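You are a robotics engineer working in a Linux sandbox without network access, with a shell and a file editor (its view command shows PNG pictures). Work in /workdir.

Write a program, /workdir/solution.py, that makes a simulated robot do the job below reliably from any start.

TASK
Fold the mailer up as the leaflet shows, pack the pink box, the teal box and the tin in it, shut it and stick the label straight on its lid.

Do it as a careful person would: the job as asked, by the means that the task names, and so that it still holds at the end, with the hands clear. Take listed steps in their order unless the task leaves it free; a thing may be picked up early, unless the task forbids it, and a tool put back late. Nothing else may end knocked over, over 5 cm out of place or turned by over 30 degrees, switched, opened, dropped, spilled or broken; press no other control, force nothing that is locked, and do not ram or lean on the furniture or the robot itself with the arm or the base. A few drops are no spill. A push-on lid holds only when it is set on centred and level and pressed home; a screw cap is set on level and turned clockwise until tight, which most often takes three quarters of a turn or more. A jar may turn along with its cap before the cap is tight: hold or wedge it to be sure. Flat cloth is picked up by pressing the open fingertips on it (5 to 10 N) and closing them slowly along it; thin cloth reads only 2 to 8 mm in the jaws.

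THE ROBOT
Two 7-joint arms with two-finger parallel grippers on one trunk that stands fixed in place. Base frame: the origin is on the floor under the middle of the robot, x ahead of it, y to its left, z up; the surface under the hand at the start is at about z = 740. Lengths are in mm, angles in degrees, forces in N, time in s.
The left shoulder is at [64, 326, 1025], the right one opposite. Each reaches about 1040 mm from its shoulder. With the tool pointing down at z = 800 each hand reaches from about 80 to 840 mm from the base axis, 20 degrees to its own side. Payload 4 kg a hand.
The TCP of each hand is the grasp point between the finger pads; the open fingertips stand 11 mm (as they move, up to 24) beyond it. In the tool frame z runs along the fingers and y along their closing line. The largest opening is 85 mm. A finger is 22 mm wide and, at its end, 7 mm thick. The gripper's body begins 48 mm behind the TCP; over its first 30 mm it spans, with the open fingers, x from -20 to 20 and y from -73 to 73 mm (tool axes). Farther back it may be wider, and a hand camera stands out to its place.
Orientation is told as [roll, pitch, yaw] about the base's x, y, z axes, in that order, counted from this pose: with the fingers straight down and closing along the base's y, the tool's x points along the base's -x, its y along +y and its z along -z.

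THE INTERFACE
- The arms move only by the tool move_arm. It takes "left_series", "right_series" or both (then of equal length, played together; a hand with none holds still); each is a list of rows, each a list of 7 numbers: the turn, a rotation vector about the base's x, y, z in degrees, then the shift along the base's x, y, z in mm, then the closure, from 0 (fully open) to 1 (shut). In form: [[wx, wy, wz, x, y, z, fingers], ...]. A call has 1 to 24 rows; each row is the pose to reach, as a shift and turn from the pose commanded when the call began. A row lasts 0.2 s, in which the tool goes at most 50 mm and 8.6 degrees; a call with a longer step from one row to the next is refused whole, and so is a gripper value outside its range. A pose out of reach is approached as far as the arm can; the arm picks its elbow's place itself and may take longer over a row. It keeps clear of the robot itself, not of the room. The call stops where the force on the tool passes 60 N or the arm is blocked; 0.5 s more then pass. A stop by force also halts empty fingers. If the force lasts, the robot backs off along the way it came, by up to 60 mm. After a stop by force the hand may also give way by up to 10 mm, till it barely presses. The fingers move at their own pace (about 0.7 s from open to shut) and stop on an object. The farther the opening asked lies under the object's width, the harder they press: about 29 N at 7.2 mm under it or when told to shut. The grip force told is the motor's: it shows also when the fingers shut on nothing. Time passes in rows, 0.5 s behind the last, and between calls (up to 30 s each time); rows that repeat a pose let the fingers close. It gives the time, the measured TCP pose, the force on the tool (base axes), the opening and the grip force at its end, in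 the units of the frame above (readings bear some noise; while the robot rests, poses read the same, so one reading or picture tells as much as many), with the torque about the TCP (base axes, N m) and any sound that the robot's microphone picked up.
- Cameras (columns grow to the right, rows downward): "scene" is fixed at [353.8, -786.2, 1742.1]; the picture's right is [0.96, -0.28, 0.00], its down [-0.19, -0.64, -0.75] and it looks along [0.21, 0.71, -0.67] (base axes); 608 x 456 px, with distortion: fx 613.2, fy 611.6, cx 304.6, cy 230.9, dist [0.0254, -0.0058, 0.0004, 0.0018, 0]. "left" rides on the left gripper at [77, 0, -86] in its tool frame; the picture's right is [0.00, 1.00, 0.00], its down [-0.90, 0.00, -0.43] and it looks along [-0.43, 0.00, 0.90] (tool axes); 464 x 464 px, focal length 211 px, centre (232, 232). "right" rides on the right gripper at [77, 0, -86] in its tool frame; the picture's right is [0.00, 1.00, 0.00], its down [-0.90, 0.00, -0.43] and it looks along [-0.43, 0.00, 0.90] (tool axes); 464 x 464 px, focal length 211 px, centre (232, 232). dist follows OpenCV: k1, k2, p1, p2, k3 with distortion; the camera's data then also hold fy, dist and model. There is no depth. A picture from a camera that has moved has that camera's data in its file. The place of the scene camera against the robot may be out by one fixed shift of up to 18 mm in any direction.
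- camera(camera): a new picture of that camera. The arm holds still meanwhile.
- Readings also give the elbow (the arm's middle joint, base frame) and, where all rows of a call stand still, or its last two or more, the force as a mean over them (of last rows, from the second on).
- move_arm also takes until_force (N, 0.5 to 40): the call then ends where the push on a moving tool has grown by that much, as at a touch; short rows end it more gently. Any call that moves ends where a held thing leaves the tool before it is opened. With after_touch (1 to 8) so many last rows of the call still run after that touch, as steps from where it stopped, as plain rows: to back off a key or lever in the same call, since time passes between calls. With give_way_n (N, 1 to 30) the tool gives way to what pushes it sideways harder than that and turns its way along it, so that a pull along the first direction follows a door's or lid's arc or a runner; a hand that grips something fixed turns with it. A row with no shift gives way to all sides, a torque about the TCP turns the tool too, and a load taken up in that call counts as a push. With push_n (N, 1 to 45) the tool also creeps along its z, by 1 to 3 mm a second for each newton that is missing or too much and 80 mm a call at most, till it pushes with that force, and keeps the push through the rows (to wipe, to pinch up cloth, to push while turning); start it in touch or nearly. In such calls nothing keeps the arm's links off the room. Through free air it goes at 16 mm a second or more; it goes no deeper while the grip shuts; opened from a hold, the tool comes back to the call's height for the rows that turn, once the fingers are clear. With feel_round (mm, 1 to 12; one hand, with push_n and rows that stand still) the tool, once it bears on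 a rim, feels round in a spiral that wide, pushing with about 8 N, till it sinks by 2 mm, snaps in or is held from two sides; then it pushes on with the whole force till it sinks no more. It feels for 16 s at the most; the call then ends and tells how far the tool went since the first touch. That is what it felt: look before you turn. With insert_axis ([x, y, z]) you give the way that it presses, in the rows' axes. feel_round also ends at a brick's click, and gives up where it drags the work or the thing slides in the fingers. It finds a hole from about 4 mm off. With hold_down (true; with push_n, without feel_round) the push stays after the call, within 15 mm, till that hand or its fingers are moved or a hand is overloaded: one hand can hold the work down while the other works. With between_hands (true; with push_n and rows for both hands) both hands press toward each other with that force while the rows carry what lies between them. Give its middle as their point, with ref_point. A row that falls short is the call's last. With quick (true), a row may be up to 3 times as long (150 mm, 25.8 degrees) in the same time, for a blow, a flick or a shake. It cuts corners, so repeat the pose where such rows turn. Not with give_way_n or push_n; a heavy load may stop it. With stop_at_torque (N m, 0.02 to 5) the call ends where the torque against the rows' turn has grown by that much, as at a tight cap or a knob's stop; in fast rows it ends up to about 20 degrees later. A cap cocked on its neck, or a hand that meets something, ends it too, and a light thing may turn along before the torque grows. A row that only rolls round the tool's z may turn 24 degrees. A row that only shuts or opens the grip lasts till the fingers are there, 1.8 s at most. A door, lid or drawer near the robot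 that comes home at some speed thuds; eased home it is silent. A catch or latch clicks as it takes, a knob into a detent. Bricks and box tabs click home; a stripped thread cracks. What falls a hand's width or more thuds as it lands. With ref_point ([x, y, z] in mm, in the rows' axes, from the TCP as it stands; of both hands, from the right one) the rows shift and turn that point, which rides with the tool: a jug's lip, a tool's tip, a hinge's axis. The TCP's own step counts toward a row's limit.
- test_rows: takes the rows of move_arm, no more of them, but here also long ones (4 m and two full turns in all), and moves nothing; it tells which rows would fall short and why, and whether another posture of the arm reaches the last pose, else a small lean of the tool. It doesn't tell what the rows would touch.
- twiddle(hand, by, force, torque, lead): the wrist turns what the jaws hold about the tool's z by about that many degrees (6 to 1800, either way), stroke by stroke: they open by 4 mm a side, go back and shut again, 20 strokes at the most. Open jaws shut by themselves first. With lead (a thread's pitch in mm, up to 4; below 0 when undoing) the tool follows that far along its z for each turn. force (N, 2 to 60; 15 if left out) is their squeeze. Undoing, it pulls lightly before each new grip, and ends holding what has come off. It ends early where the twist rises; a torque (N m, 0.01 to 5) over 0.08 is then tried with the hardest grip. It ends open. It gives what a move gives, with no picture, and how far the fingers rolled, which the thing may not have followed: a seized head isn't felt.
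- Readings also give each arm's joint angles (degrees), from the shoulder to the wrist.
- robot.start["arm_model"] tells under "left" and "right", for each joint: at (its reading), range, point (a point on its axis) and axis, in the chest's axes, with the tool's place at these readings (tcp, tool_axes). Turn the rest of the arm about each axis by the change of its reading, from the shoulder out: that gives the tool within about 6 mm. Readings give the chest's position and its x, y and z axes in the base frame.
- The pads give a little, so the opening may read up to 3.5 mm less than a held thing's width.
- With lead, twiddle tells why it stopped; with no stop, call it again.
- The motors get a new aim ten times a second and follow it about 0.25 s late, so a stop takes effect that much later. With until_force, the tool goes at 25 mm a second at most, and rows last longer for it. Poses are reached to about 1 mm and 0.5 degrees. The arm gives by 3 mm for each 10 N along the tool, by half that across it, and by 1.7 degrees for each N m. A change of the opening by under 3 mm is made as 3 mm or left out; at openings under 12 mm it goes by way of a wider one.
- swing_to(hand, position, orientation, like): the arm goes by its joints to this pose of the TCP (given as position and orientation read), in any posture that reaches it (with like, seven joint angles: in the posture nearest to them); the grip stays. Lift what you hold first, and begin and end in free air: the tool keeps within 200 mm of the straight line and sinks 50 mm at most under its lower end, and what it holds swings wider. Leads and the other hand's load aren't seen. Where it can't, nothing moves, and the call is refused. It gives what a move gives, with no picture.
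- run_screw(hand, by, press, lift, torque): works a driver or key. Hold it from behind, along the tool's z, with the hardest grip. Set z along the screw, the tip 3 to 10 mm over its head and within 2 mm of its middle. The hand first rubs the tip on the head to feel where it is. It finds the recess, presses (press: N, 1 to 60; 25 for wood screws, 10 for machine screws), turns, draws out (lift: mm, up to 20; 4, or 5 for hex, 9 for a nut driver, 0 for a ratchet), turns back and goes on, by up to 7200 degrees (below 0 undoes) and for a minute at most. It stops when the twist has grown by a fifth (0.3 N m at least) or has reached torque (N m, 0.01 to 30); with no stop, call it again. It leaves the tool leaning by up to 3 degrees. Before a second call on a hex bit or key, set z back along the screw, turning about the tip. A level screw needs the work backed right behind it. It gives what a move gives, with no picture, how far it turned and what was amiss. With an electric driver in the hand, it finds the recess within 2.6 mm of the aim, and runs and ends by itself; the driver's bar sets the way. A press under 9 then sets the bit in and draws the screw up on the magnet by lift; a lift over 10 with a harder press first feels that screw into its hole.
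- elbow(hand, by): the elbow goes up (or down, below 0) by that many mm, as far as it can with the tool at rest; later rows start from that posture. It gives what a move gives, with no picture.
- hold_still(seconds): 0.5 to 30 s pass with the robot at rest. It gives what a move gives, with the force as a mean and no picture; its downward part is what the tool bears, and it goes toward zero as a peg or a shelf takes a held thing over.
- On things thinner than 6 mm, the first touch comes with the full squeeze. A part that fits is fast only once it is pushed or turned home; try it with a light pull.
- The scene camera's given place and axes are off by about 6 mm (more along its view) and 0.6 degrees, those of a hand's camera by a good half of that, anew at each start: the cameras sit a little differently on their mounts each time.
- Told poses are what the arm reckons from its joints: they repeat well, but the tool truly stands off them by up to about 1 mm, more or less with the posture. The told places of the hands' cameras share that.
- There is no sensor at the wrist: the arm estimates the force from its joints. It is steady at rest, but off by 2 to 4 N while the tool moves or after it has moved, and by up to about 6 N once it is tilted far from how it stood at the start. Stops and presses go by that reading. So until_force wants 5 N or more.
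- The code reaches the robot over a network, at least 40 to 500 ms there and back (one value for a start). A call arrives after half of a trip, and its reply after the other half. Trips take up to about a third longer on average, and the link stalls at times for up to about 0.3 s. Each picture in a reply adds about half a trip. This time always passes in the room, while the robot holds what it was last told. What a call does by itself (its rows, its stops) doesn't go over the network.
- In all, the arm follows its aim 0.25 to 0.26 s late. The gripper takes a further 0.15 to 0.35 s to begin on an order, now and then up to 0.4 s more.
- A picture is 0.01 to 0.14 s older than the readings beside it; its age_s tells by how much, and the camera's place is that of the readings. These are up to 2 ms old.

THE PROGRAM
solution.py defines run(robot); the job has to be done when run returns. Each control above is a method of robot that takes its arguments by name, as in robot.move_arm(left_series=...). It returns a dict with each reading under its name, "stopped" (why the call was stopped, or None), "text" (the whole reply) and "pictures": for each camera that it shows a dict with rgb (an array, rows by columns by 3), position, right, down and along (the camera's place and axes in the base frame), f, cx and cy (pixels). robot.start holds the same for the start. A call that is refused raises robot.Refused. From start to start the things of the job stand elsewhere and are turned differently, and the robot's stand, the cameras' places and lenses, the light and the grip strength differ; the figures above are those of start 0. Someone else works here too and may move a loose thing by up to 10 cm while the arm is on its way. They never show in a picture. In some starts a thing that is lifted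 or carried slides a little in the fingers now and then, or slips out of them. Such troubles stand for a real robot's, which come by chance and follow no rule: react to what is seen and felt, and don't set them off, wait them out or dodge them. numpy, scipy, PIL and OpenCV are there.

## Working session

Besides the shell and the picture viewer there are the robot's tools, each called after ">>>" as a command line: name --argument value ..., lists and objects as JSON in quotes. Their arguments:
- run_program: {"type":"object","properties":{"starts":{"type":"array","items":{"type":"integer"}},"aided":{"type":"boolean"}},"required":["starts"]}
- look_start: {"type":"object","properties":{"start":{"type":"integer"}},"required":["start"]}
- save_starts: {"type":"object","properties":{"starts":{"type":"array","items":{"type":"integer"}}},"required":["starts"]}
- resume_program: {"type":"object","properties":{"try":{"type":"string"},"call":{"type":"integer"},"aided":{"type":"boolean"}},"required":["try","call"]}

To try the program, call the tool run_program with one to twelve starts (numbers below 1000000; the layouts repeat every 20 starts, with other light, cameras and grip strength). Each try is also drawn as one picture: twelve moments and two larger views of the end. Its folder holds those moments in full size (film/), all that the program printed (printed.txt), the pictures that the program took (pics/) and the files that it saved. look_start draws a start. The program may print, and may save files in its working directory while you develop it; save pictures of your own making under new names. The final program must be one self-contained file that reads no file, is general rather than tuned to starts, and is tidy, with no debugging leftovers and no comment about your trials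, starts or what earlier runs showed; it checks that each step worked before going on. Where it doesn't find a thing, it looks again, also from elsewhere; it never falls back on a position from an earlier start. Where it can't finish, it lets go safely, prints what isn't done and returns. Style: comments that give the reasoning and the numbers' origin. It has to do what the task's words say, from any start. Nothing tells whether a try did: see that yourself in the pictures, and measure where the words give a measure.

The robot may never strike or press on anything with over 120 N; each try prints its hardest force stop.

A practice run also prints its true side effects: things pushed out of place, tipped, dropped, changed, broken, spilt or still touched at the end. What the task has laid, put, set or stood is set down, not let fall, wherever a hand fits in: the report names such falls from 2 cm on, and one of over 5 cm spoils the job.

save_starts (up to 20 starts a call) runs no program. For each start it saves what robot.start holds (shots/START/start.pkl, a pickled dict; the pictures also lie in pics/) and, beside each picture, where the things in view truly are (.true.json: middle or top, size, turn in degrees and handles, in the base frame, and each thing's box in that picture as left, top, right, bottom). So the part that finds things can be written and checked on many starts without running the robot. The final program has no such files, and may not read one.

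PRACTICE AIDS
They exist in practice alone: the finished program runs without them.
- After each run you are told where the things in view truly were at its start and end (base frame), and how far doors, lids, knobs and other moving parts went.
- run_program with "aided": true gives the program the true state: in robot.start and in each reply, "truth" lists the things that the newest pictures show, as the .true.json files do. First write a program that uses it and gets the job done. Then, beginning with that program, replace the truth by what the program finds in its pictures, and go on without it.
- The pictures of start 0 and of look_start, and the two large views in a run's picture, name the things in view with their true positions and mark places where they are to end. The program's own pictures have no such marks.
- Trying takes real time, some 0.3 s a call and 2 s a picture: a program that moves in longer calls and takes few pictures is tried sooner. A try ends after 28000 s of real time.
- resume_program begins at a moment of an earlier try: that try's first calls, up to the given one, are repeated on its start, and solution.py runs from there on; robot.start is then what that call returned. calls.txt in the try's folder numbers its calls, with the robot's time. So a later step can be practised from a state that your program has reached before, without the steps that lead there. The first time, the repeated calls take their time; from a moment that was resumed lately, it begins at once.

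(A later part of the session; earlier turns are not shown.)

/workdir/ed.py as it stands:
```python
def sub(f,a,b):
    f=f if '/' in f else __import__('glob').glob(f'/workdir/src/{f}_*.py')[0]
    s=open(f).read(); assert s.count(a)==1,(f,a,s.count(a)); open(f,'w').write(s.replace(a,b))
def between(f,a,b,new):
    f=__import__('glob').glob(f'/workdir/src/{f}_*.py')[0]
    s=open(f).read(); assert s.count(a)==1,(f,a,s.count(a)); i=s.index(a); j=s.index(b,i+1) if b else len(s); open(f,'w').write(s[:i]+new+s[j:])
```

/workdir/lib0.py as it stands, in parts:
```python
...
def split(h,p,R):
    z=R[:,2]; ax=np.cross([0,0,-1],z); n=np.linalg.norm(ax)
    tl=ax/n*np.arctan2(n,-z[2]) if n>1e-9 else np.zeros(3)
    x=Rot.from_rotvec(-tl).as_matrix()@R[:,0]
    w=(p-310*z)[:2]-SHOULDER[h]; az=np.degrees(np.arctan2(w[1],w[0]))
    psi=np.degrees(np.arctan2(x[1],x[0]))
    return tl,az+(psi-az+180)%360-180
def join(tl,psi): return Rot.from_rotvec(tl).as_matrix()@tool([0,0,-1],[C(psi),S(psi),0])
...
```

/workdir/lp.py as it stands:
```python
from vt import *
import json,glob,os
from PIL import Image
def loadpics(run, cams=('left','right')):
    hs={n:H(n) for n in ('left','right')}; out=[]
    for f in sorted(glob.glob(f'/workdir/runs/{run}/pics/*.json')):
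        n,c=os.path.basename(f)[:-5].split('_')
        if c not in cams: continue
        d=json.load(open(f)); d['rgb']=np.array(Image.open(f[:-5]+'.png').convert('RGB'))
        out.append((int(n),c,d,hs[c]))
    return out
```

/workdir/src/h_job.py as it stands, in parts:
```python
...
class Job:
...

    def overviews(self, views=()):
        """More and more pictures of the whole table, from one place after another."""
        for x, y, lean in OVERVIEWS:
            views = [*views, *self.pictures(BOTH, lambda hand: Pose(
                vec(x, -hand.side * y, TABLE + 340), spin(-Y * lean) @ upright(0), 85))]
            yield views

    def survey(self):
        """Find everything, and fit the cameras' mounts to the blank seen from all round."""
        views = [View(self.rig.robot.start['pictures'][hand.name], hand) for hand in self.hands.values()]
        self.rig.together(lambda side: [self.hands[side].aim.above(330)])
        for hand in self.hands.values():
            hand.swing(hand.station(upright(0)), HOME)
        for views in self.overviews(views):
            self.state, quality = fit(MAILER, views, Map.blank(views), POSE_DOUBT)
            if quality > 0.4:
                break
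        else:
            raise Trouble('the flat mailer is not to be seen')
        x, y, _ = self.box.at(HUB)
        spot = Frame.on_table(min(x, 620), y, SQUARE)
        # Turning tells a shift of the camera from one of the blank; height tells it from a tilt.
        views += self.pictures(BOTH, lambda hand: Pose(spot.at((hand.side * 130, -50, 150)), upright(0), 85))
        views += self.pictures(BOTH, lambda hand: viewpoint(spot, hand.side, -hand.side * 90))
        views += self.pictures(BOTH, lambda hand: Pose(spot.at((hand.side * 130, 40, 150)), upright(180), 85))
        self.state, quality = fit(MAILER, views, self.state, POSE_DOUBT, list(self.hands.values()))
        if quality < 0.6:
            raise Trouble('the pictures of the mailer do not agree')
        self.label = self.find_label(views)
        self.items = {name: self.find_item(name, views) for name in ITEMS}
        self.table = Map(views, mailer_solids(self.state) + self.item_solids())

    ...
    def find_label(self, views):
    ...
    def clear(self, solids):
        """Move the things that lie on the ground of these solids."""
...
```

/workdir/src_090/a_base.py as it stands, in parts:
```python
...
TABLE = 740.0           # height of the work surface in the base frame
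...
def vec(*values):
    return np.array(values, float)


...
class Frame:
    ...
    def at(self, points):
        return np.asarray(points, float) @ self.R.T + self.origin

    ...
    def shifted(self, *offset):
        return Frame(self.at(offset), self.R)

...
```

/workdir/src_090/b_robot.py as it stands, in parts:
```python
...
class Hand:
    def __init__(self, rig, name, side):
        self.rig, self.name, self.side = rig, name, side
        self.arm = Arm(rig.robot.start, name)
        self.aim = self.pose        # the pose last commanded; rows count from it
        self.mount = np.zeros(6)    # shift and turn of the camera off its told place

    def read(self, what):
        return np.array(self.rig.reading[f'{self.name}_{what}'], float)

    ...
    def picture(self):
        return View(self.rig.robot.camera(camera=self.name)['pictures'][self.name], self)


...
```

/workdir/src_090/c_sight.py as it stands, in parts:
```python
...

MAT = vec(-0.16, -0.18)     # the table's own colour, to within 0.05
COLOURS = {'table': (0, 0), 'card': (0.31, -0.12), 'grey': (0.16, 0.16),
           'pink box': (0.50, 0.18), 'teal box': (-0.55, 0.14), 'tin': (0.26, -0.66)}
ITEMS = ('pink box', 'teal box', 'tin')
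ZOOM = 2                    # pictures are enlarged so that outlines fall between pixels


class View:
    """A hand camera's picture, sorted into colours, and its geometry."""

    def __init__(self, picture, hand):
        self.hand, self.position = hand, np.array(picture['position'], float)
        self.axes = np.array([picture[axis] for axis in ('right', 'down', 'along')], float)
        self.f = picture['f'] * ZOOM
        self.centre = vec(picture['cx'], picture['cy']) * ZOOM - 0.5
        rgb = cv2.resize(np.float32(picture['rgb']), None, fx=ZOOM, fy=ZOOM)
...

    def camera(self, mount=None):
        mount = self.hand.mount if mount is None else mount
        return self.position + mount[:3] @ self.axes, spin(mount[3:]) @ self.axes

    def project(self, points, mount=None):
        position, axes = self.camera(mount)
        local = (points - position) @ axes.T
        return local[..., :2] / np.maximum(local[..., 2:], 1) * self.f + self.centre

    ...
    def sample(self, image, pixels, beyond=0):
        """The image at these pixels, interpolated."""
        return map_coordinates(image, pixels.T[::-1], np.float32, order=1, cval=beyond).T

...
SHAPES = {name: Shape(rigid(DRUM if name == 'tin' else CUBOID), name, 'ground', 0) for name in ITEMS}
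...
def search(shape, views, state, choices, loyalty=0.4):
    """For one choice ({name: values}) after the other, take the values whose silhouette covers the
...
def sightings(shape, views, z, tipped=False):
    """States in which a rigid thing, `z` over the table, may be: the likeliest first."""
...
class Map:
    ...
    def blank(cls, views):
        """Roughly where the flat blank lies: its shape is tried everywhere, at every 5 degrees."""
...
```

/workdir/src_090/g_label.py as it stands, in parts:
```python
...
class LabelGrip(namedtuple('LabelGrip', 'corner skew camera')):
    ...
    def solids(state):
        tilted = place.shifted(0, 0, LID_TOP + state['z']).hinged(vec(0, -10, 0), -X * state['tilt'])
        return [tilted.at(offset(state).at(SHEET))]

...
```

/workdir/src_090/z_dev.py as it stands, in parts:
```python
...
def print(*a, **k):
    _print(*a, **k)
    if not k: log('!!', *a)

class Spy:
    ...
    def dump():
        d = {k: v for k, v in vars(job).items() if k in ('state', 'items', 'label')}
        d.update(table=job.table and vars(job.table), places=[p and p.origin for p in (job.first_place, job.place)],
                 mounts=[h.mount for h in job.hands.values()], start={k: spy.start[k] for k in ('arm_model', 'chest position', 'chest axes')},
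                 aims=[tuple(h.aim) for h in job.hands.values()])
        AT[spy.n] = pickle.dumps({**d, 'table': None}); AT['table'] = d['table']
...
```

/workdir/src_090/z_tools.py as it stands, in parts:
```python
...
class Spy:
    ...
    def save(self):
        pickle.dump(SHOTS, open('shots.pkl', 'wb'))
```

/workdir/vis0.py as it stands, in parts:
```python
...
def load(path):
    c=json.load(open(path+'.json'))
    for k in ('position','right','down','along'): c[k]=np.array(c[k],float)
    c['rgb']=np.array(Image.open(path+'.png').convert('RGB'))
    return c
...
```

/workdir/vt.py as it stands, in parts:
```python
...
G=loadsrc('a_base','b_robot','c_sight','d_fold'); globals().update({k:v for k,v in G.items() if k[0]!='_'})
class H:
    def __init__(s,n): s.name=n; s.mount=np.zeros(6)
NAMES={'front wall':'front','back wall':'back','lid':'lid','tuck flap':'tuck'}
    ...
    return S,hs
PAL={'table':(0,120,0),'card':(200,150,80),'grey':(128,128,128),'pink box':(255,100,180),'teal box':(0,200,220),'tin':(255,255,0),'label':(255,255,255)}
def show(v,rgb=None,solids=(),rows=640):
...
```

>>> save_starts --starts '[1060,1061,1062,1063,1064,1065,1066,1067,1068,1069,1070,1071,1072,1073,1074,1075,1076,1077,1078,1079]'

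```text
shots/1060: start.pkl, pics/000_scene.true.json, pics/000_right.true.json, pics/000_left.true.json
shots/1061: start.pkl, pics/000_scene.true.json, pics/000_right.true.json, pics/000_left.true.json
shots/1062: start.pkl, pics/000_scene.true.json, pics/000_right.true.json, pics/000_left.true.json
shots/1063: start.pkl, pics/000_scene.true.json, pics/000_right.true.json, pics/000_left.true.json
shots/1064: start.pkl, pics/000_scene.true.json, pics/000_right.true.json, pics/000_left.true.json
shots/1065: start.pkl, pics/000_scene.true.json, pics/000_right.true.json, pics/000_left.true.json
shots/1066: start.pkl, pics/000_scene.true.json, pics/000_right.true.json, pics/000_left.true.json
shots/1067: start.pkl, pics/000_scene.true.json, pics/000_right.true.json, pics/000_left.true.json
shots/1068: start.pkl, pics/000_scene.true.json, pics/000_right.true.json, pics/000_left.true.json
shots/1069: start.pkl, pics/000_scene.true.json, pics/000_right.true.json, pics/000_left.true.json
shots/1070: start.pkl, pics/000_scene.true.json, pics/000_right.true.json, pics/000_left.true.json
shots/1071: start.pkl, pics/000_scene.true.json, pics/000_right.true.json, pics/000_left.true.json
shots/1072: start.pkl, pics/000_scene.true.json, pics/000_right.true.json, pics/000_left.true.json
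shots/1073: start.pkl, pics/000_scene.true.json, pics/000_right.true.json, pics/000_left.true.json
shots/1074: start.pkl, pics/000_scene.true.json, pics/000_right.true.json, pics/000_left.true.json
shots/1075: start.pkl, pics/000_scene.true.json, pics/000_right.true.json, pics/000_left.true.json
shots/1076: start.pkl, pics/000_scene.true.json, pics/000_right.true.json, pics/000_left.true.json
shots/1077: start.pkl, pics/000_scene.true.json, pics/000_right.true.json, pics/000_left.true.json
shots/1078: start.pkl, pics/000_scene.true.json, pics/000_right.true.json, pics/000_left.true.json
shots/1079: start.pkl, pics/000_scene.true.json, pics/000_right.true.json, pics/000_left.true.json
```

>>> save_starts --starts '[1080,1081,1082,1083,1084,1085,1086,1087,1088,1089,1090,1091,1092,1093,1094,1095,1096,1097,1098,1099]'

```text
shots/1080: start.pkl, pics/000_scene.true.json, pics/000_right.true.json, pics/000_left.true.json
shots/1081: start.pkl, pics/000_scene.true.json, pics/000_right.true.json, pics/000_left.true.json
shots/1082: start.pkl, pics/000_scene.true.json, pics/000_right.true.json, pics/000_left.true.json
shots/1083: start.pkl, pics/000_scene.true.json, pics/000_right.true.json, pics/000_left.true.json
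shots/1084: start.pkl, pics/000_scene.true.json, pics/000_right.true.json, pics/000_left.true.json
shots/1085: start.pkl, pics/000_scene.true.json, pics/000_right.true.json, pics/000_left.true.json
shots/1086: start.pkl, pics/000_scene.true.json, pics/000_right.true.json, pics/000_left.true.json
shots/1087: start.pkl, pics/000_scene.true.json, pics/000_right.true.json, pics/000_left.true.json
shots/1088: start.pkl, pics/000_scene.true.json, pics/000_right.true.json, pics/000_left.true.json
shots/1089: start.pkl, pics/000_scene.true.json, pics/000_right.true.json, pics/000_left.true.json
shots/1090: start.pkl, pics/000_scene.true.json, pics/000_right.true.json, pics/000_left.true.json
shots/1091: start.pkl, pics/000_scene.true.json, pics/000_right.true.json, pics/000_left.true.json
shots/1092: start.pkl, pics/000_scene.true.json, pics/000_right.true.json, pics/000_left.true.json
shots/1093: start.pkl, pics/000_scene.true.json, pics/000_right.true.json, pics/000_left.true.json
shots/1094: start.pkl, pics/000_scene.true.json, pics/000_right.true.json, pics/000_left.true.json
shots/1095: start.pkl, pics/000_scene.true.json, pics/000_right.true.json, pics/000_left.true.json
shots/1096: start.pkl, pics/000_scene.true.json, pics/000_right.true.json, pics/000_left.true.json
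shots/1097: start.pkl, pics/000_scene.true.json, pics/000_right.true.json, pics/000_left.true.json
shots/1098: start.pkl, pics/000_scene.true.json, pics/000_right.true.json, pics/000_left.true.json
shots/1099: start.pkl, pics/000_scene.true.json, pics/000_right.true.json, pics/000_left.true.json
```

```bash
cd /workdir && python3 t31.py
```

```text
170
level pct [ 53.    88.78  99.   114.   125.   139.   151.   157.05 173.61 210.  ]
[(329, 210, 133), (1076, 149, 184), (210, 125, 182), (1044, 174, 155), (1034, 173, 166), (1037, 119, 171), (1073, 169, 158), (1099, 130, 169), (207, 144, 168), (5, 128, 166), (1049, 121, 165), (111, 163, 130), (117, 161, 126), (1089, 109, 159), (1053, 127, 158), (1093, 157, 138)]
[(1098, 53, 144), (1026, 90, 74), (1040, 86, 97), (328, 88, 108), (1065, 90, 110), (1000, 93, 129), (1055, 93, 118), (112, 96, 121), (1064, 96, 115), (1084, 96, 111)]
[[-0.274 -0.288]
 [-0.233 -0.256]
 [-0.162 -0.196]
 [-0.103 -0.118]
 [-0.07  -0.03 ]]
0.4649743664559195
```

```bash
cd /workdir && cat > t32.py <<'EOF'
from lp import *
ims=[]
for s,c in ((1098,'left'),(1026,'right'),(1076,'right'),(1044,'left'),(1040,'left')):
    d=pickle.load(open(f'shots/{s}/start.pkl','rb'))['pictures'][c]
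    v=View(d,H(c)); ims+=[show(v,d['rgb'],rows=700),show(v,rows=700)]
save(ims[::2]+ims[1::2],5,0.4)
EOF
python3 t32.py; ls runs | grep -E '^(08[0-9]|090)' | tr '\n' ' '
```

```text
080_start114 081_start114 082_start114 083_start103 084_start111 085_start200 085_start201 085_start202 085_start203 085_start204 085_start205 085_start206 085_start207 085_start208 085_start209 086_start210 086_start211 086_start212 086_start213 086_start214 086_start215 086_start216 086_start217 086_start218 086_start219 087_start200 088_start200 089_start200 090_start115 090_start200 090_start214 090_start217 
```

View /workdir/v/m1.png

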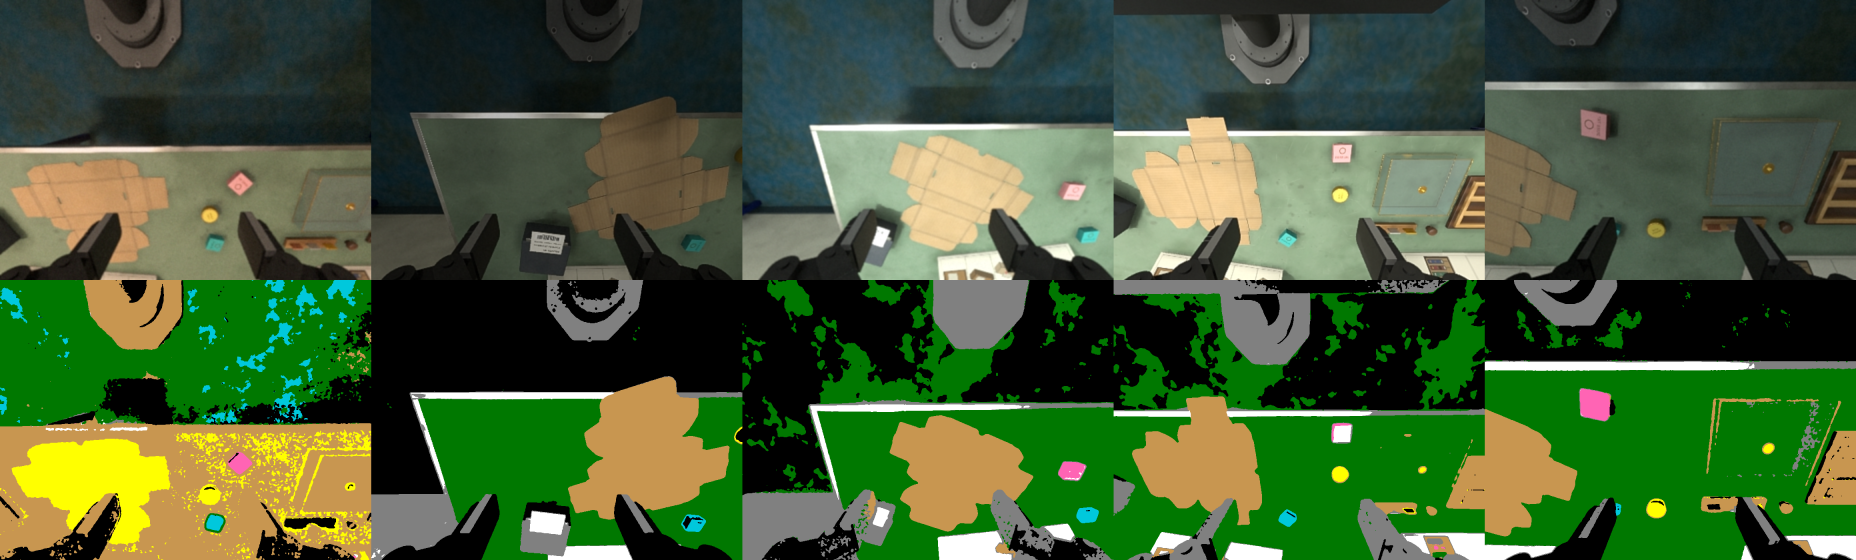

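```bash
cd /workdir && cat > t33.py <<'EOF'
from lp import *
import re
seen={}
for d in sorted(glob.glob('/workdir/shots/*'))+sorted(glob.glob('/workdir/runs/08[56]_start*'))+sorted(glob.glob('/workdir/runs/091_start*')):
    s=int(re.search(r'(\d+)$',d).group(1))
    for c in ('left','right'):
        J=json.load(open(d+f'/pics/000_{c}.json'))
        rgb=cv2.GaussianBlur(np.float32(Image.open(d+f'/pics/000_{c}.png').convert('RGB')),(0,0),1)+1
        col=np.log(rgb[...,::2]/rgb[...,1:2])
        g=np.median(col[390:460,170:300].reshape(-1,2),axis=0); gl=np.median(rgb[390:460,170:300,1])
        t=g+(-.16,-.16)
        uu,vv=np.meshgrid(np.arange(464),np.arange(464)); A=np.array([J[k] for k in('right','down','along')])
        rays=((np.stack([uu,vv],-1)-232)/J['f'])@A[:2]+A[2]; P=J['position']+rays*(740-J['position'][2])/np.minimum(rays[...,2:],-1e-3)
        on=(P[...,0]>520)&(P[...,0]<850)&(np.abs(P[...,1])<450)&(rgb[...,1]>gl*1.3)
        n=0
        for rad in (.16,.1,.07):
            near=on&(np.linalg.norm(col-t,axis=2)<rad)
            n=near.sum()
            if n>500: t=np.median(col[near],axis=0); L=np.median(rgb[...,1][near])
        if n>500: seen[s,c]=[*t,*g,L,gl]
A=np.array(list(seen.values())); K=list(seen)
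np.set_printoptions(precision=3,suppress=True,linewidth=150)
pc=[0,1,5,50,95,99,100]
print(len(A)); print('table',np.percentile(A[:,:2],pc,axis=0).T); print('grip',np.percentile(A[:,2:4],pc,axis=0).T); print('diff',np.percentile(A[:,:2]-A[:,2:4],pc,axis=0).T)
print('L',np.percentile(A[:,4],pc),'gl',np.percentile(A[:,5],pc),'ratio',np.percentile(A[:,4]/A[:,5],pc))
o=np.argsort(-np.linalg.norm(A[:,:2]-MAT,axis=1))[:12]
for i in o: print(K[i],A[i])
EOF
python3 t33.py
```

```text
300
table [[-0.272 -0.26  -0.234 -0.159 -0.1   -0.078 -0.009]
 [-0.291 -0.274 -0.258 -0.196 -0.121 -0.082 -0.028]]
grip [[-0.233 -0.169 -0.119 -0.021  0.062  0.103  0.169]
 [-0.293 -0.256 -0.232 -0.128 -0.018  0.064  0.15 ]]
diff [[-0.211 -0.198 -0.177 -0.14  -0.099 -0.078 -0.035]
 [-0.178 -0.132 -0.114 -0.073 -0.02   0.007  0.027]]
L [ 75.463  95.707 103.456 126.932 158.058 182.222 220.359] gl [  7.769  10.395  11.365  17.304  28.736  43.113 120.122] ratio [ 1.313  3.278  4.629  7.483 10.025 12.15  14.267]
(1098, 'left') [ -0.009  -0.291   0.169  -0.267 135.48   18.596]
(1080, 'right') [ -0.134  -0.028  -0.      0.15  125.011  12.541]
(1010, 'right') [ -0.249  -0.069  -0.168   0.064 142.49   15.843]
(211, 'right') [ -0.26   -0.082  -0.199   0.083 128.062  12.312]
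(1055, 'right') [ -0.248  -0.094  -0.148   0.019 115.902  18.27 ]
(1052, 'left') [ -0.078  -0.271   0.103  -0.232 111.237  14.669]
(1010, 'left') [ -0.246  -0.096  -0.169  -0.018 116.182  14.286]
(214, 'left') [ -0.1    -0.284   0.061  -0.248 126.696  27.353]
(1054, 'left') [ -0.272  -0.144  -0.139  -0.042 124.129  27.112]
(10, 'right') [ -0.265  -0.128  -0.163  -0.035 121.125  17.429]
(1052, 'right') [ -0.077  -0.262   0.12   -0.255 109.83   12.484]
(1002, 'right') [ -0.269  -0.14   -0.233  -0.009 130.008  12.358]
```

```bash
cd /workdir && cat fake2.py | head -20; cat ed.py; python3 - <<'EOF'
import pickle
S=pickle.load(open('/workdir/runs/085_start200/shots.pkl','rb'))
print(len(S)); print([(s['n'],s['cam'][0],s['tag'][:14],'state' in s) for s in S])
EOF
nproc
```

```text
"""Kinematic stand-in for the robot: checks row limits and reach only."""
import pickle, numpy as np
from scipy.spatial.transform import Rotation as Rot
def loadsrc(*parts):
    g={}; exec(compile(''.join(open(f'/workdir/src/{p}.py').read() for p in parts),'src','exec'),g); return g
class Refused(Exception): pass
class Fake:
    Refused=Refused
    def __init__(s,g,start=18,q=None):
        s.g_=g; s.start=pickle.load(open(f'/workdir/shots/{start}/start.pkl','rb')); s.A={h:g['Arm'](s.start,h) for h in ('left','right')}
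        s.q={h:np.array(s.start[h+'_joint angles'],float) for h in s.A}; s.gap={h:85 for h in s.A}; s.t=0; s.calls=0; s.log=[]; s.swings=[]; s.tag=''
        if q: s.q.update({h:np.array(v,float) for h,v in q.items()})
        s.P={h:s.A[h].forward(s.q[h])[:2] for h in s.A}; s.start={**s.start,**s.rep()}
    def rep(s,text=''):
        d={'t':s.t,'heard':'click','stopped':None,'text':text,'truth':[],'pictures':{}}
        for h in s.A:
            p,R=s.P[h]; d.update({h+'_position':p.tolist(),h+'_orientation':Rot.from_matrix(R@s.g_['TOOL_DOWN']).as_euler('xyz',degrees=True).tolist(),h+'_contact_force':[0,0,0],h+'_finger_gap':s.gap[h],h+'_grasp_force':0,h+'_joint angles':s.q[h].tolist()})
        s.calls+=1; return d
    def move_arm(s,left_series=None,right_series=None,**kw):
        txt=''
def sub(f,a,b):
    f=f if '/' in f else __import__('glob').glob(f'/workdir/src/{f}_*.py')[0]
    s=open(f).read(); assert s.count(a)==1,(f,a,s.count(a)); open(f,'w').write(s.replace(a,b))
def between(f,a,b,new):
    f=__import__('glob').glob(f'/workdir/src/{f}_*.py')[0]
    s=open(f).read(); assert s.count(a)==1,(f,a,s.count(a)); i=s.index(a); j=s.index(b,i+1) if b else len(s); open(f,'w').write(s[:i]+new+s[j:])
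63
[(0, 'l', 'start', False), (0, 'r', 'start', False), (5, 'l', 'start', False), (6, 'r', 'start', False), (8, 'l', 'start', False), (9, 'r', 'start', False), (11, 'l', 'start', False), (12, 'r', 'start', False), (18, 'l', 'start', False), (19, 'r', 'start', False), (24, 'l', 'move the pink ', False), (31, 'l', 'move the pink ', False), (34, 'l', 'move the teal ', False), (41, 'l', 'move the teal ', False), (57, 'l', 'drag the maile', False), (58, 'r', 'drag the maile', True), (68, 'l', 'bend the back ', False), (69, 'r', 'bend the back ', True), (80, 'l', 'crease the bac', False), (81, 'r', 'crease the bac', True), (97, 'l', 'drag the maile', False), (98, 'r', 'drag the maile', True), (110, 'l', 'bend the front', False), (111, 'r', 'bend the front', True), (123, 'l', 'crease the fro', False), (124, 'r', 'crease the fro', True), (134, 'l', 'crease the fro', False), (135, 'r', 'crease the fro', True), (141, 'l', 'put the box ba', False), (142, 'r', 'put the box ba', True), (156, 'l', 'fold the ears ', True), (163, 'l', 'lift the side ', True), (175, 'l', 'roll the side ', True), (178, 'l', 'roll the side ', False), (179, 'r', 'roll the side ', True), (193, 'r', 'fold the ears ', True), (200, 'r', 'lift the side ', True), (210, 'r', 'roll the side ', True), (213, 'l', 'roll the side ', False), (214, 'r', 'roll the side ', True), (219, 'l', 'pack the pink ', False), (227, 'l', 'pack the pink ', True), (230, 'l', 'pack the teal ', False), (238, 'l', 'pack the teal ', True), (241, 'l', 'pack the tin', False), (249, 'l', 'pack the tin', True), (251, 'l', 'pack the tin', False), (252, 'r', 'pack the tin', True), (264, 'l', 'bend the wings', False), (265, 'r', 'bend the wings', True), (273, 'l', 'crease the win', False), (274, 'r', 'crease the win', True), (286, 'l', 'bend the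 tuck ', False), (287, 'r', 'bend the tuck ', True), (300, 'l', 'shut the lid', False), (301, 'r', 'shut the lid', True), (305, 'r', 'move the label', False), (348, 'l', 'move the label', False), (357, 'l', 'move the label', False), (363, 'l', 'move the label', False), (364, 'r', 'move the label', True), (373, 'l', 'move the label', False), (374, 'r', 'move the label', True)]
2
```

```bash
cd /workdir && cp -r src src_091 && python3 - <<'EOF'
from ed import *
sub('c',"MAT = vec(-0.16, -0.18)     # the table's own colour, to within 0.05","MAT = vec(-0.16, -0.18)     # the table's own colour; a camera's cast adds up to 0.2")
between('c','class View:','    def camera(self, mount',
'''FULL = 248                  # a channel this bright may be cut off, which fades the colour toward white


def colours_of(rgb):
    return np.log(rgb[..., ::2] / rgb[..., 1:2])


def table_in(overview):
    """The table's colour and brightness: those for which the most is table, card or paper."""
    rgb = overview[:len(overview) // 2:8, ::8]      # the fingers fill the lower half
    rgb = rgb[rgb.max(axis=2) < FULL]
    colour = colours_of(rgb)

    def like(name, table):
        return np.linalg.norm(colour - table - COLOURS[name], axis=1) < 0.05

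    best = max(MAT + list(product(np.linspace(-0.24, 0.24, 17), repeat=2)), key=lambda table:
               2 * like('table', table).sum() + like('card', table).sum() + like('grey', table).sum())
    return best, np.median(rgb[like('table', best), 1])


def grown(mask, size):
    return cv2.dilate(np.uint8(mask), np.ones((size, size))) > 0


def sort_colours(rgb, table, level):
    """A mask for each kind of surface, given about how the table looks to this camera."""
    colour = colours_of(rgb)
    for radius in (0.1, 0.07):
        near = (rgb[..., 1] > 0.55 * level) & (np.linalg.norm(colour - table, axis=2) < radius)
        if near.sum() > 10000:
            table, level = np.median(colour[near], axis=0), np.median(rgb[..., 1][near])
    # Against the table's brightness the floor has under 0.5, card 1.3, the tin 1.6, the label 1.85.
    light, colour = rgb[..., 1] / level, colour - np.float32(table)
    offs = np.array([np.linalg.norm(colour - np.float32(c), axis=2) for c in COLOURS.values()])
    told = (rgb.max(axis=2) > 0.27 * level) & (offs.min(axis=0) < 0.3)
    nearest = cv2.medianBlur(np.uint8(np.where(told, offs.argmin(axis=0), 255)), 3)
    masks = {name: nearest == i for i, name in enumerate(COLOURS)}
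    masks['around'] = masks['table'] | masks['teal box']    # the blue floor is in here too
    top = np.uint8(~(masks['teal box'] & (light > 0.55)))   # its sides are as dark as the floor
    masks['teal box'] &= cv2.distanceTransform(cv2.dilate(top, np.ones((5, 5))), cv2.DIST_L2, 3) < 40
    # Glare and overexposure fade the tin toward card, and card and pink toward white.
    burnt = rgb[..., 0] > FULL
    faded = masks['grey'] & (rgb[..., 1] > FULL) & (rgb[..., 2] < FULL) & (colour[..., 1] < 0.1)
    masks['card'] |= faded
    masks['grey'] &= ~faded
    masks['tin'] |= masks['card'] & (burnt | (light > 1.45)) & (colour[..., 1] < -0.21)
    masks['pink box'] |= masks['grey'] & burnt & (colour > (0.24, 0.14)).all(axis=2)
    patches = cv2.connectedComponents(np.uint8(burnt))[1]
    for name in ('pink box', 'tin'):    # a burnt patch belongs to the colour that marks or borders it
        marked = np.bincount(patches.ravel(), grown(masks[name], 5).ravel())
        masks[name] |= burnt & (marked > 0.1 * np.bincount(patches.ravel()))[patches]
    masks['card'] &= ~masks['tin']
    # Pink blurs into the table's green by way of grey; that fringe is shared out between them.
    fringe = masks['grey'] & grown(masks['pink box'], 9)
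    masks['pink box'] |= fringe & (colour[..., 0] > COLOURS['pink box'][0] / 2)
    masks['ground'] = masks['table'] | masks['card'] | fringe & ~masks['pink box']
    tint = np.linalg.norm(cv2.GaussianBlur(colour, (0, 0), 2), axis=2)  # glass tints the table by 0.09
    masks['bare'] = (tint < 0.06) & (light > 0.4)
    white = np.uint8(masks['grey'] & (burnt | (light > 1.1)))
    outlines = cv2.findContours(white, cv2.RETR_EXTERNAL, cv2.CHAIN_APPROX_SIMPLE)[0]
    masks['label'] = cv2.drawContours(white, outlines, -1, 1, cv2.FILLED) > 0   # print and all
    masks['not label'] = ~masks['label']
    masks['feeder'] = (masks['grey'] | ~told) & (light < 1)
    return masks


class View:
    """A hand camera's picture, sorted into colours, and its geometry. The first has to be an overview."""

    def __init__(self, picture, hand):
        self.hand, self.position = hand, np.array(picture['position'], float)
        self.axes = np.array([picture[axis] for axis in ('right', 'down', 'along')], float)
        self.f = picture['f'] * ZOOM
        self.centre = vec(picture['cx'], picture['cy']) * ZOOM - 0.5
        rgb = cv2.resize(np.float32(picture['rgb']), None, fx=ZOOM, fy=ZOOM)
        rgb = cv2.GaussianBlur(rgb, (0, 0), 1.0) + 1
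        hand.table_look = hand.table_look or table_in(rgb)
        self.size, self.masks, self.distances = rgb.shape[:2], sort_colours(rgb, *hand.table_look), {}

''')
sub('c',"fall between pixels\n\n\nFULL","fall between pixels\nFULL")
sub('b',"        self.mount = np.zeros(6)    # shift and turn of the camera off its told place\n","        self.mount = np.zeros(6)    # shift and turn of the camera off its told place\n        self.table_look = None      # the table's colour and brightness in this camera\n")
sub('h','''    def overviews(self, views=()):
        """More and more pictures of the whole table, from one place after another."""
        for x''','''    def overviews(self):
        """More and more pictures of the whole table, from one place after another."""
        views = []
        for x''')
sub('h','''        views = [View(self.rig.robot.start['pictures'][hand.name], hand) for hand in self.hands.values()]
        self.rig.together''','''        first = self.rig.robot.start['pictures']
        self.rig.together''')
sub('h','''        for views in self.overviews(views):
''','''        for views in self.overviews():
            views = views + [View(first[hand.name], hand) for hand in self.hands.values()]
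''')
sub('/workdir/vt.py',"s.mount=np.zeros(6)","s.mount=np.zeros(6); s.table_look=None")
EOF
cat > vb.py <<'EOF'
"""vb.py src gain castR castB run... : vision on recorded pictures with altered exposure, against the unaltered old result"""
import sys,pickle,numpy as np,cv2,os,time
def load(d):
    g={}; exec(compile(''.join(open(f'/workdir/{d}/{p}.py').read() for p in ['a_base','b_robot','c_sight','d_fold','e_move','f_items','g_label','h_job']),d,'exec'),g); return g
class H:
    def __init__(s,n,m): s.name=n; s.mount=m.copy(); s.table_look=None; s.side=-1 if n=='left' else 1
rng=np.random.default_rng(0)
def alter(pic,k):
    if k is None: return pic
    rgb=np.float32(pic['rgb'])*k
    if k[1]<1: rgb+=rng.normal(0,1.5*np.sqrt(1-k[1]**2),rgb.shape)
    return {**pic,'rgb':np.uint8(np.clip(rgb+.5,0,255))}
def evaluate(g,run,L=None,cast=None,quick=False):
    S=pickle.load(open(f'/workdir/runs/{run}/shots.pkl','rb')); A=pickle.load(open(f'/workdir/runs/{run}/at.pkl','rb'))
    ks=sorted(k for k in A if k!='table'); at=pickle.loads(A[ks[0]])
    hs={n:H(n,m) for n,m in zip(('left','right'),at['mounts'])}; K={}
    for s in S[2:4]:
        K[s['cam']]=None
        if L or cast:
            t,l=NEW['table_in'](cv2.GaussianBlur(cv2.resize(np.float32(s['pic']['rgb']),None,fx=2,fy=2),(0,0),1)+1)
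            c=np.array(cast)-t if cast else (0,0); K[s['cam']]=(L or l)/l*np.exp([c[0],0,c[1]])
    order=[2,3,0,1]+list(range(4,len(S))); V={}
    R={}; nsurvey=sum(s['n']<=ks[0] for s in S)
    def view(i):
        if i not in V: V[i]=g['View'](alter(S[i]['pic'],K[S[i]['cam']]),hs[S[i]['cam']])
        return V[i]
    vs=[view(i) for i in order[:nsurvey]]
    xy=lambda st: st and np.array([st['x'],st['y'],st['yaw']])
    first=lambda l: l[0] if l else None
    st,q=g['fit'](g['MAILER'],vs[:4],g['Map'].blank(vs[:4]),g['POSE_DOUBT']); R['blank']=(xy(st),q)
    for n in g['ITEMS']: R['survey '+n]=(xy(first(g['sightings'](g['SHAPES'][n],vs,0))),1)
    J=g['Job'].__new__(g['Job']); J.overviews=lambda *a: iter(())
    def lab(vs):
        try: return J.find_label(vs)
        except g['Trouble']: return None
    R['survey label']=(xy(lab(vs)),1)
    M=g['Map'](vs,g['mailer_solids'](at['state'])+[g['SHAPES'][n].solids({'tipped':False,**it})[0] for n,it in at['items'].items()]); R['map']=(M.field,M.edge)
    V.clear(); prev=at['state']; pend=[]
    for i in range(nsurvey,len(S)):
        s=S[i]; tag=s['tag']; name=next((n for n in g['ITEMS'] if n in tag),None)
        two=i+1<len(S) and 'state' in S[i+1] and S[i+1]['n']==s['n']+1
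        if two: continue
        if 'state' in s:
            idx=[i-1,i] if S[i-1]['n']==s['n']-1 and 'state' not in S[i-1] else [i]
            if not quick or name or 'label' in tag or i%3==0:
                vs=[view(j) for j in idx]; st=s['state']
                worked=[k for k in g['PANELS'] if abs(st[k]-prev[k])>8]
                r,q=g['locate'](vs,{**st,'x':st['x']+4,'y':st['y']-4,'yaw':st['yaw']+2},worked); R[f'look {i} {tag}']=(xy(r),q)
                box=g['frame_of'](st)
                if name and 'pack' in tag:
                    p=g['seen_inside'](box,name,vs); R[f'inside {i} {name}']=(None if p is None else np.r_[p,0],1)
                if 'label' in tag: R[f'lid {i}']=(xy(g['label_at'](vs,box.shifted(19,1.5,0))),1)
            prev=s['state']
        elif name: R[f'close {i} {name}']=(xy(first(g['sightings'](g['SHAPES'][name],[view(i)],0))),1)
        elif 'label' in tag:
            place=g['frame_of'](prev).shifted(19,1.5,0)
            if s['cam']=='right' and 'label' not in S[i-1]['tag']: R[f'feeder {i}']=(xy(lab([view(i)])),1)
            elif 'state' not in S[i+1] and S[i+1]['n']>s['n']+1 and f'hand' not in ''.join(R):
                g['from_above']=lambda *a: view(i)
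                try: f=g['label_in_hand'](None,place); R[f'hand {i}']=(np.r_[f.origin[:2],g['spin_of'](f.R)[2]],1)
                except g['Trouble']: R[f'hand {i}']=(None,1)
            else: R[f'lid {i}']=(xy(g['label_at']([view(i)],place)),1)
        V.clear()
    return R
NEW=load('src'); OLD=load('src_091')
def ref(run):
    f=f'/workdir/v/ref_{run}.pkl'
    if not os.path.exists(f): pickle.dump(evaluate(OLD,run),open(f,'wb'))
    return pickle.load(open(f,'rb'))
if __name__=='__main__':
    g=OLD if sys.argv[1]=='old' else NEW; L=float(sys.argv[2]) or None; cast=None if sys.argv[3]=='-' else eval(sys.argv[3])
    for run in sys.argv[4:]:
        R0=ref(run); R=evaluate(g,run,L,cast,True); out=[]; E={}
        for k,(v,q) in R.items():
            v0,q0=R0[k]
            if k=='map':
                d=((v>0)!=(v0>0))[(NEW['Map'].XS<900)][:,np.abs(NEW['Map'].YS)<450].sum()
                if d>300 or abs(q-q0)>5: out.append(f'map {d} {q-q0}')
            elif v is None or v0 is None:
                if (v is None)!=(v0 is None): out.append(f'{k}: {"LOST" if v is None else "new"}')
            else:
                e=np.hypot(*(v-v0)[:2]); a=0 if 'tin' in k and 'look' not in k else abs(NEW['wrap'](v[2]-v0[2],90)); E.setdefault(k.split()[0],[]).append(e)
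                if e>(6 if 'inside' in k else 2) or a>(2.5 if 'box' in k and 'look' not in k else 1.2) or q<min(.65,q0-.05): out.append(f'{k}: {e:.1f} {a:.1f} q{q:.2f}')
        print(run[-3:],{k:round(max(e),1) for k,e in E.items()},out,flush=True)
EOF
time python3 vb.py new 0 - 085_start200 085_start201
```

```text
200 {'blank': np.float64(0.0), 'survey': np.float64(0.0), 'close': np.float64(0.1), 'look': np.float64(0.0), 'inside': np.float64(0.3), 'feeder': np.float64(0.0), 'hand': np.float64(0.0), 'lid': np.float64(0.0)} []
201 {'blank': np.float64(1.0), 'survey': np.float64(0.3), 'close': np.float64(0.3), 'look': np.float64(2.5), 'inside': np.float64(0.4), 'hand': np.float64(0.0), 'lid': np.float64(0.9)} ['survey label: LOST', 'map 4580 415.0', 'look 33 roll the side wall: 2.3 0.5 q0.69', 'look 45 bend the wings in: 2.5 0.1 q0.80', 'feeder 52: LOST']
real	1m55.888s
user	1m57.408s
sys	0m2.520s
```

```bash
cd /workdir && sed -i 's/k:round(max(e),1)/k:round(float(max(e)),1)/' vb.py && cat > t34.py <<'EOF'
from lp import *
np.set_printoptions(precision=2,suppress=True)
ims=[]
for run in sorted(glob.glob('runs/08[56]_*')+glob.glob('runs/091_*')):
    P=loadpics(os.path.basename(run))
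    for n,c,d,h in P[2:4]:
        rgb=cv2.GaussianBlur(cv2.resize(np.float32(d['rgb']),None,fx=2,fy=2),(0,0),1)+1
        t,l=table_in(rgb)
        col=colours_of(rgb[:464]); t0=MAT
        for r in (.16,.1,.07):
            near=(rgb[:464].max(2)>60)&(np.linalg.norm(col-t0,axis=2)<r); t0=np.median(col[near],axis=0); l0=np.median(rgb[:464,:,1][near])
        if np.linalg.norm(t-t0)>.03 or abs(l/l0-1)>.1: print(run,c,t,l,t0,l0); ims.append(d['rgb'])
if ims: save(ims[:6],3)
EOF
python3 t34.py
```

```text
runs/085_start201 right [ 0.02 -0.09] 201.43701 [-0.13 -0.17] 148.8282
runs/086_start212 left [-0.16 -0.24] 127.82678 [-0.18 -0.21] 127.88905
runs/091_start326 left [-0.22 -0.15] 114.023254 [-0.24 -0.13] 113.95937
```

View /workdir/v/m1.png

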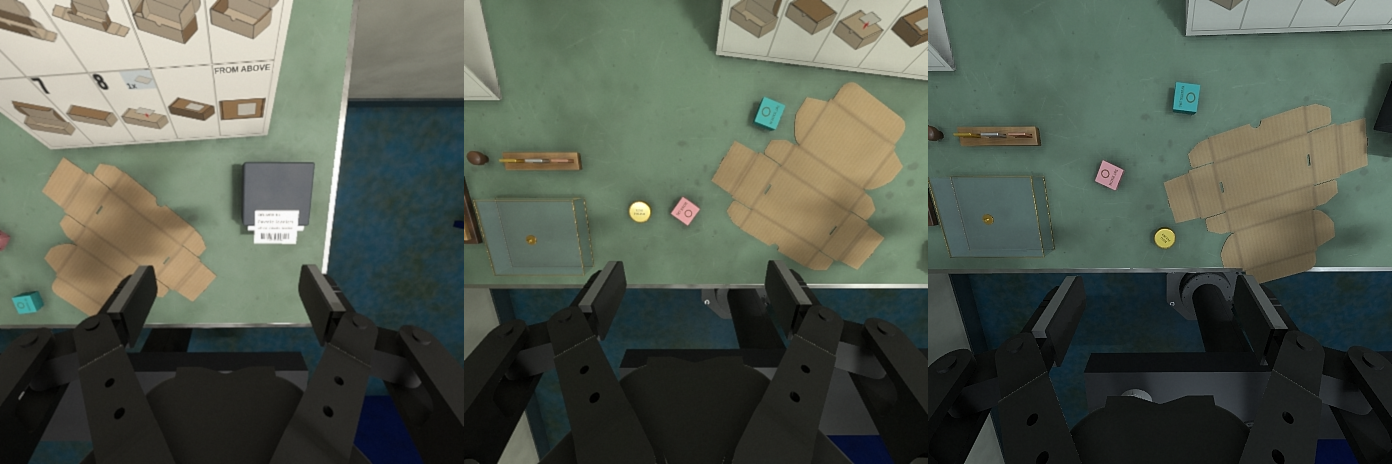

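```bash
cd /workdir && python3 - <<'EOF'
from ed import *
between('c','def table_in(overview):','    colour = colours_of(rgb)\n\n    def like','''def table_look(view, rgb):
    """The table's colour and brightness: those for which most of its front part is table or card."""
    pixels = view.project(vec(*product(range(500, 740, 5), range(-400, 400, 5), [TABLE])))
    rgb = np.transpose([view.sample(rgb[..., channel], pixels) for channel in range(3)])
    rgb = rgb[rgb.min(axis=1) > 20]
''')
sub('c','''key=lambda table:
               2 * like('table', table).sum() + like('card', table).sum() + like('grey', table).sum())''','''
               key=lambda table: 2 * like('table', table).sum() + like('card', table).sum())''')
sub('c','repeat=2)), \n','repeat=2)),\n')
sub('c','hand.table_look or table_in(rgb)','hand.table_look or table_look(self, rgb)')
sub('/workdir/vb.py',"t,l=NEW['table_in'](cv2.GaussianBlur(cv2.resize(np.float32(s['pic']['rgb']),None,fx=2,fy=2),(0,0),1)+1)","h=H('left',np.zeros(6)); NEW['View'](s['pic'],h); t,l=h.table_look")
EOF
cat > t34.py <<'EOF'
from lp import *
np.set_printoptions(precision=2,suppress=True)
ims=[]; G['sort_colours']=lambda *a:None; marg=[]
for run in sorted(glob.glob('runs/08[56]_*')+glob.glob('runs/091_*')):
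    P=loadpics(os.path.basename(run))
    for n,c,d,h in P[2:4]:
        rgb=cv2.GaussianBlur(cv2.resize(np.float32(d['rgb']),None,fx=2,fy=2),(0,0),1)+1
        col=colours_of(rgb[:464]); t0=MAT
        for r in (.16,.1,.07):
            near=(rgb[:464].max(2)>60)&(np.linalg.norm(col-t0,axis=2)<r); t0=np.median(col[near],axis=0); l0=np.median(rgb[:464,:,1][near])
        for L,cast in ((l0,t0),(215,t0),(70,t0),(130,(0,-.3)),(130,(-.33,-.03)),(190,(-.3,-.05))):
            k=L/l0*np.exp([cast[0]-t0[0],0,cast[1]-t0[1]]); h.table_look=None
            View({**d,'rgb':np.uint8(np.clip(d['rgb']*k,0,255))},h); t,l=h.table_look
            if np.linalg.norm(t-cast)>.05 or abs(l/L-1)>.15: print(run,c,t,l,cast,L)
EOF
time python3 t34.py
```

```text
real	1m23.084s
user	1m21.811s
sys	0m1.229s
```

```bash
cd /workdir && export OMP_NUM_THREADS=1 OPENBLAS_NUM_THREADS=1; (for L in 0 185 215; do echo L=$L; python3 vb.py new $L - 085_start201 085_start202 085_start203; done > v/o1.txt 2>&1 &) ; (for L in 70 185 215 230; do echo L=$L; python3 vb.py new $L - 085_start200 085_start204; done > v/o2.txt 2>&1 ); sleep 45; cat v/o1.txt v/o2.txt
```

```text
L=0
201 {'blank': 0.0, 'survey': 0.0, 'close': 0.3, 'look': 0.3, 'inside': 0.4, 'feeder': 0.0, 'hand': 0.0, 'lid': 0.0} []
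202 {'blank': 0.0, 'survey': 0.1, 'close': 0.1, 'look': 0.3, 'inside': 1.2, 'feeder': 0.1, 'hand': 0.0, 'lid': 0.0} []
203 {'blank': 0.0, 'survey': 0.1, 'close': 0.0, 'look': 0.1, 'inside': 0.4, 'feeder': 0.0, 'hand': 0.0, 'lid': 0.0} ['map 841 0.0']
L=185
201 {'blank': 0.1, 'survey': 0.3, 'close': 0.1, 'look': 0.3, 'inside': 1.5, 'feeder': 0.2, 'hand': 0.1, 'lid': 0.2} []
202 {'blank': 0.0, 'survey': 0.4, 'close': 0.6, 'look': 0.3, 'inside': 1.5, 'feeder': 1.2, 'hand': 0.1, 'lid': 0.3} []
203 {'blank': 0.1, 'survey': 0.1, 'close': 0.2, 'look': 0.1, 'inside': 3.6, 'feeder': 0.0, 'hand': 0.1, 'lid': 0.3} ['map 850 0.0']
L=215
201 {'blank': 0.4, 'survey': 0.5, 'close': 1.1, 'look': 0.8, 'inside': 1.8, 'feeder': 0.4, 'hand': 0.2, 'lid': 0.5} []
L=70
200 {'blank': 0.0, 'survey': 0.3, 'close': 0.6, 'look': 0.6, 'inside': 0.3, 'feeder': 0.0, 'hand': 0.0, 'lid': 0.1} []
204 {'blank': 0.0, 'survey': 0.4, 'close': 0.4, 'look': 0.4, 'inside': 0.9, 'feeder': 0.0, 'hand': 0.0, 'lid': 0.2} []
L=185
200 {'blank': 0.0, 'survey': 0.5, 'close': 0.4, 'look': 0.2, 'inside': 1.7, 'feeder': 0.0, 'hand': 0.1, 'lid': 0.2} []
204 {'blank': 0.1, 'survey': 0.4, 'close': 0.3, 'look': 0.3, 'inside': 4.4, 'feeder': 0.4, 'hand': 0.1, 'lid': 0.5} []
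L=215
200 {'blank': 0.1, 'survey': 0.5, 'close': 0.6, 'look': 0.4, 'inside': 2.4, 'feeder': 0.5, 'hand': 0.2, 'lid': 0.5} []
204 {'blank': 0.1, 'survey': 0.5, 'close': 0.4, 'look': 0.3, 'inside': 4.3, 'feeder': 0.8, 'hand': 0.2, 'lid': 0.4} []
L=230
200 {'blank': 0.1, 'survey': 0.5, 'close': 0.4, 'look': 1.5, 'inside': 2.6, 'feeder': 0.5, 'hand': 0.3, 'lid': 0.5} []
204 {'blank': 0.1, 'survey': 0.5, 'close': 0.5, 'look': 0.4, 'inside': 4.0, 'feeder': 0.8, 'hand': 0.3, 'lid': 0.4} ['map 1752 0.0']
```

```bash
cd /workdir && export OMP_NUM_THREADS=1 OPENBLAS_NUM_THREADS=1; cat v/o1.txt | tail -3; cat > t29.py <<'EOF'
from lp import *
P=loadpics('091_start329',('left',))
ims=[]
for n,c,d,h in P[1:]:
    v=View(d,h)
    if n in (7,45,58,64,67): ims+= [show(v,d['rgb'],rows=600),show(v,rows=600)]
    print(n,{k:[(round(s['x']),round(s['y']),round(s['yaw'])) for s in sightings(SHAPES[k],[v],0)] for k in ITEMS})
save(ims[::2]+ims[1::2],5,0.4)
EOF
sed -i "s/PAL={'table':(0,120,0),'card':(200,150,80),'grey':(128,128,128),'pink box':(255,100,180),'teal box':(0,200,220),'tin':(255,255,0),'label':(255,255,255)}/PAL={'table':(0,120,0),'card':(200,150,80),'grey':(128,128,128),'label':(255,255,255),'pink box':(255,100,180),'teal box':(0,200,220),'tin':(255,255,0)}/" vt.py; python3 t29.py; (for a in "130 (0,-.3)" "130 (-.3,-.04)" "200 (-.06,-.27)" "200 (-.27,-.07)"; do echo $a; python3 vb.py new $a 085_start205 085_start206 085_start207; done > v/o1.txt 2>&1 &); tail -75 runs/091_start325/calls.txt | tr '\n' ';'; ls runs/091_start325/pics | grep png | tail -30 | tr '\n' ' '
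```

```text
L=215
201 {'blank': 0.4, 'survey': 0.5, 'close': 1.1, 'look': 0.8, 'inside': 1.8, 'feeder': 0.4, 'hand': 0.2, 'lid': 0.5} []
202 {'blank': 0.2, 'survey': 0.4, 'close': 0.9, 'look': 1.7, 'inside': 1.0, 'feeder': 0.5, 'hand': 0.1, 'lid': 0.5} ['look 15 drag the mailer: 1.7 0.2 q0.57']
7 {'pink box': [], 'teal box': [(757, 176, -118)], 'tin': [(620, 240, -160)]}
11 {'pink box': [(536, 262, -145)], 'teal box': [], 'tin': [(619, 236, -87)]}
15 {'pink box': [], 'teal box': [], 'tin': []}
24 {'pink box': [(530, 268, -141)], 'teal box': [], 'tin': [(614, 241, -162)]}
29 {'pink box': [(528, 268, -136)], 'teal box': [(746, 180, -113)], 'tin': [(614, 244, -158)]}
32 {'pink box': [], 'teal box': [(757, 176, -116)], 'tin': [(621, 239, -90)]}
38 {'pink box': [(533, 266, -143)], 'teal box': [], 'tin': [(618, 240, -159)]}
42 {'pink box': [], 'teal box': [(758, 175, -123)], 'tin': [(621, 241, -160)]}
45 {'pink box': [(537, 263, -145)], 'teal box': [(757, 176, -115)], 'tin': []}
58 {'pink box': [(525, 365, -139)], 'teal box': [], 'tin': []}
60 {'pink box': [(533, 359, -133)], 'teal box': [(757, 176, -117)], 'tin': [(623, 240, -161)]}
64 {'pink box': [], 'teal box': [], 'tin': [(616, 240, -158)]}
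67 {'pink box': [(533, 361, -140)], 'teal box': [(758, 175, -123)], 'tin': [(621, 240, -161)]}
71 {'pink box': [], 'teal box': [(757, 176, -118)], 'tin': []}
261 800.8 s move_arm;262 803.2 s move_arm;263 808.9 s move_arm;264 814.4 s move_arm;265 815.8 s move_arm;266 816.8 s move_arm;267 818.8 s move_arm;268 819.2 s camera;269 820.1 s camera;270 823.7 s move_arm;271 826.1 s move_arm;272 828.3 s move_arm;273 832.4 s move_arm;274 837.0 s move_arm;275 839.0 s move_arm;276 844.6 s move_arm;277 846.3 s move_arm;278 847.6 s move_arm;279 848.9 s move_arm;280 850.1 s move_arm;281 852.7 s move_arm;282 853.0 s camera;283 854.0 s camera;284 857.5 s move_arm;285 860.0 s move_arm;286 862.4 s move_arm;287 868.7 s move_arm;288 870.4 s move_arm;289 873.0 s move_arm;290 875.1 s move_arm;291 880.7 s move_arm;292 881.7 s move_arm;293 883.1 s move_arm;294 884.3 s move_arm;295 885.4 s move_arm;296 887.4 s move_arm;297 887.9 s camera;298 888.8 s camera;299 892.1 s move_arm;300 894.6 s move_arm;301 897.1 s move_arm;302 903.3 s move_arm;303 905.0 s move_arm;304 907.6 s move_arm;305 910.1 s move_arm;306 915.8 s move_arm;307 917.2 s move_arm;308 919.3 s move_arm;309 920.6 s move_arm;310 922.4 s move_arm;311 924.5 s move_arm;312 924.8 s camera;313 925.6 s camera;314 928.9 s move_arm;315 931.8 s move_arm;316 934.2 s move_arm;317 940.2 s move_arm;318 942.0 s move_arm;319 944.7 s move_arm;320 947.1 s move_arm;321 952.7 s move_arm;322 953.8 s move_arm;323 955.8 s move_arm;324 957.2 s move_arm;325 958.9 s move_arm;326 961.1 s move_arm;327 961.5 s camera;328 962.3 s camera;329 965.0 s move_arm;330 966.6 s move_arm;331 967.6 s move_arm;332 969.4 s move_arm;333 970.9 s move_arm;334 972.0 s move_arm;335 974.5 s move_arm;195_left.png 198_left.png 199_right.png 212_right.png 220_right.png 233_right.png 236_left.png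 237_right.png 241_left.png 249_left.png 252_left.png 261_left.png 264_left.png 273_left.png 275_left.png 276_right.png 289_left.png 290_right.png 298_left.png 299_right.png 312_left.png 313_right.png 327_left.png 328_right.png 343_left.png 344_right.png 358_left.png 359_right.png 374_left.png 375_right.png 
```

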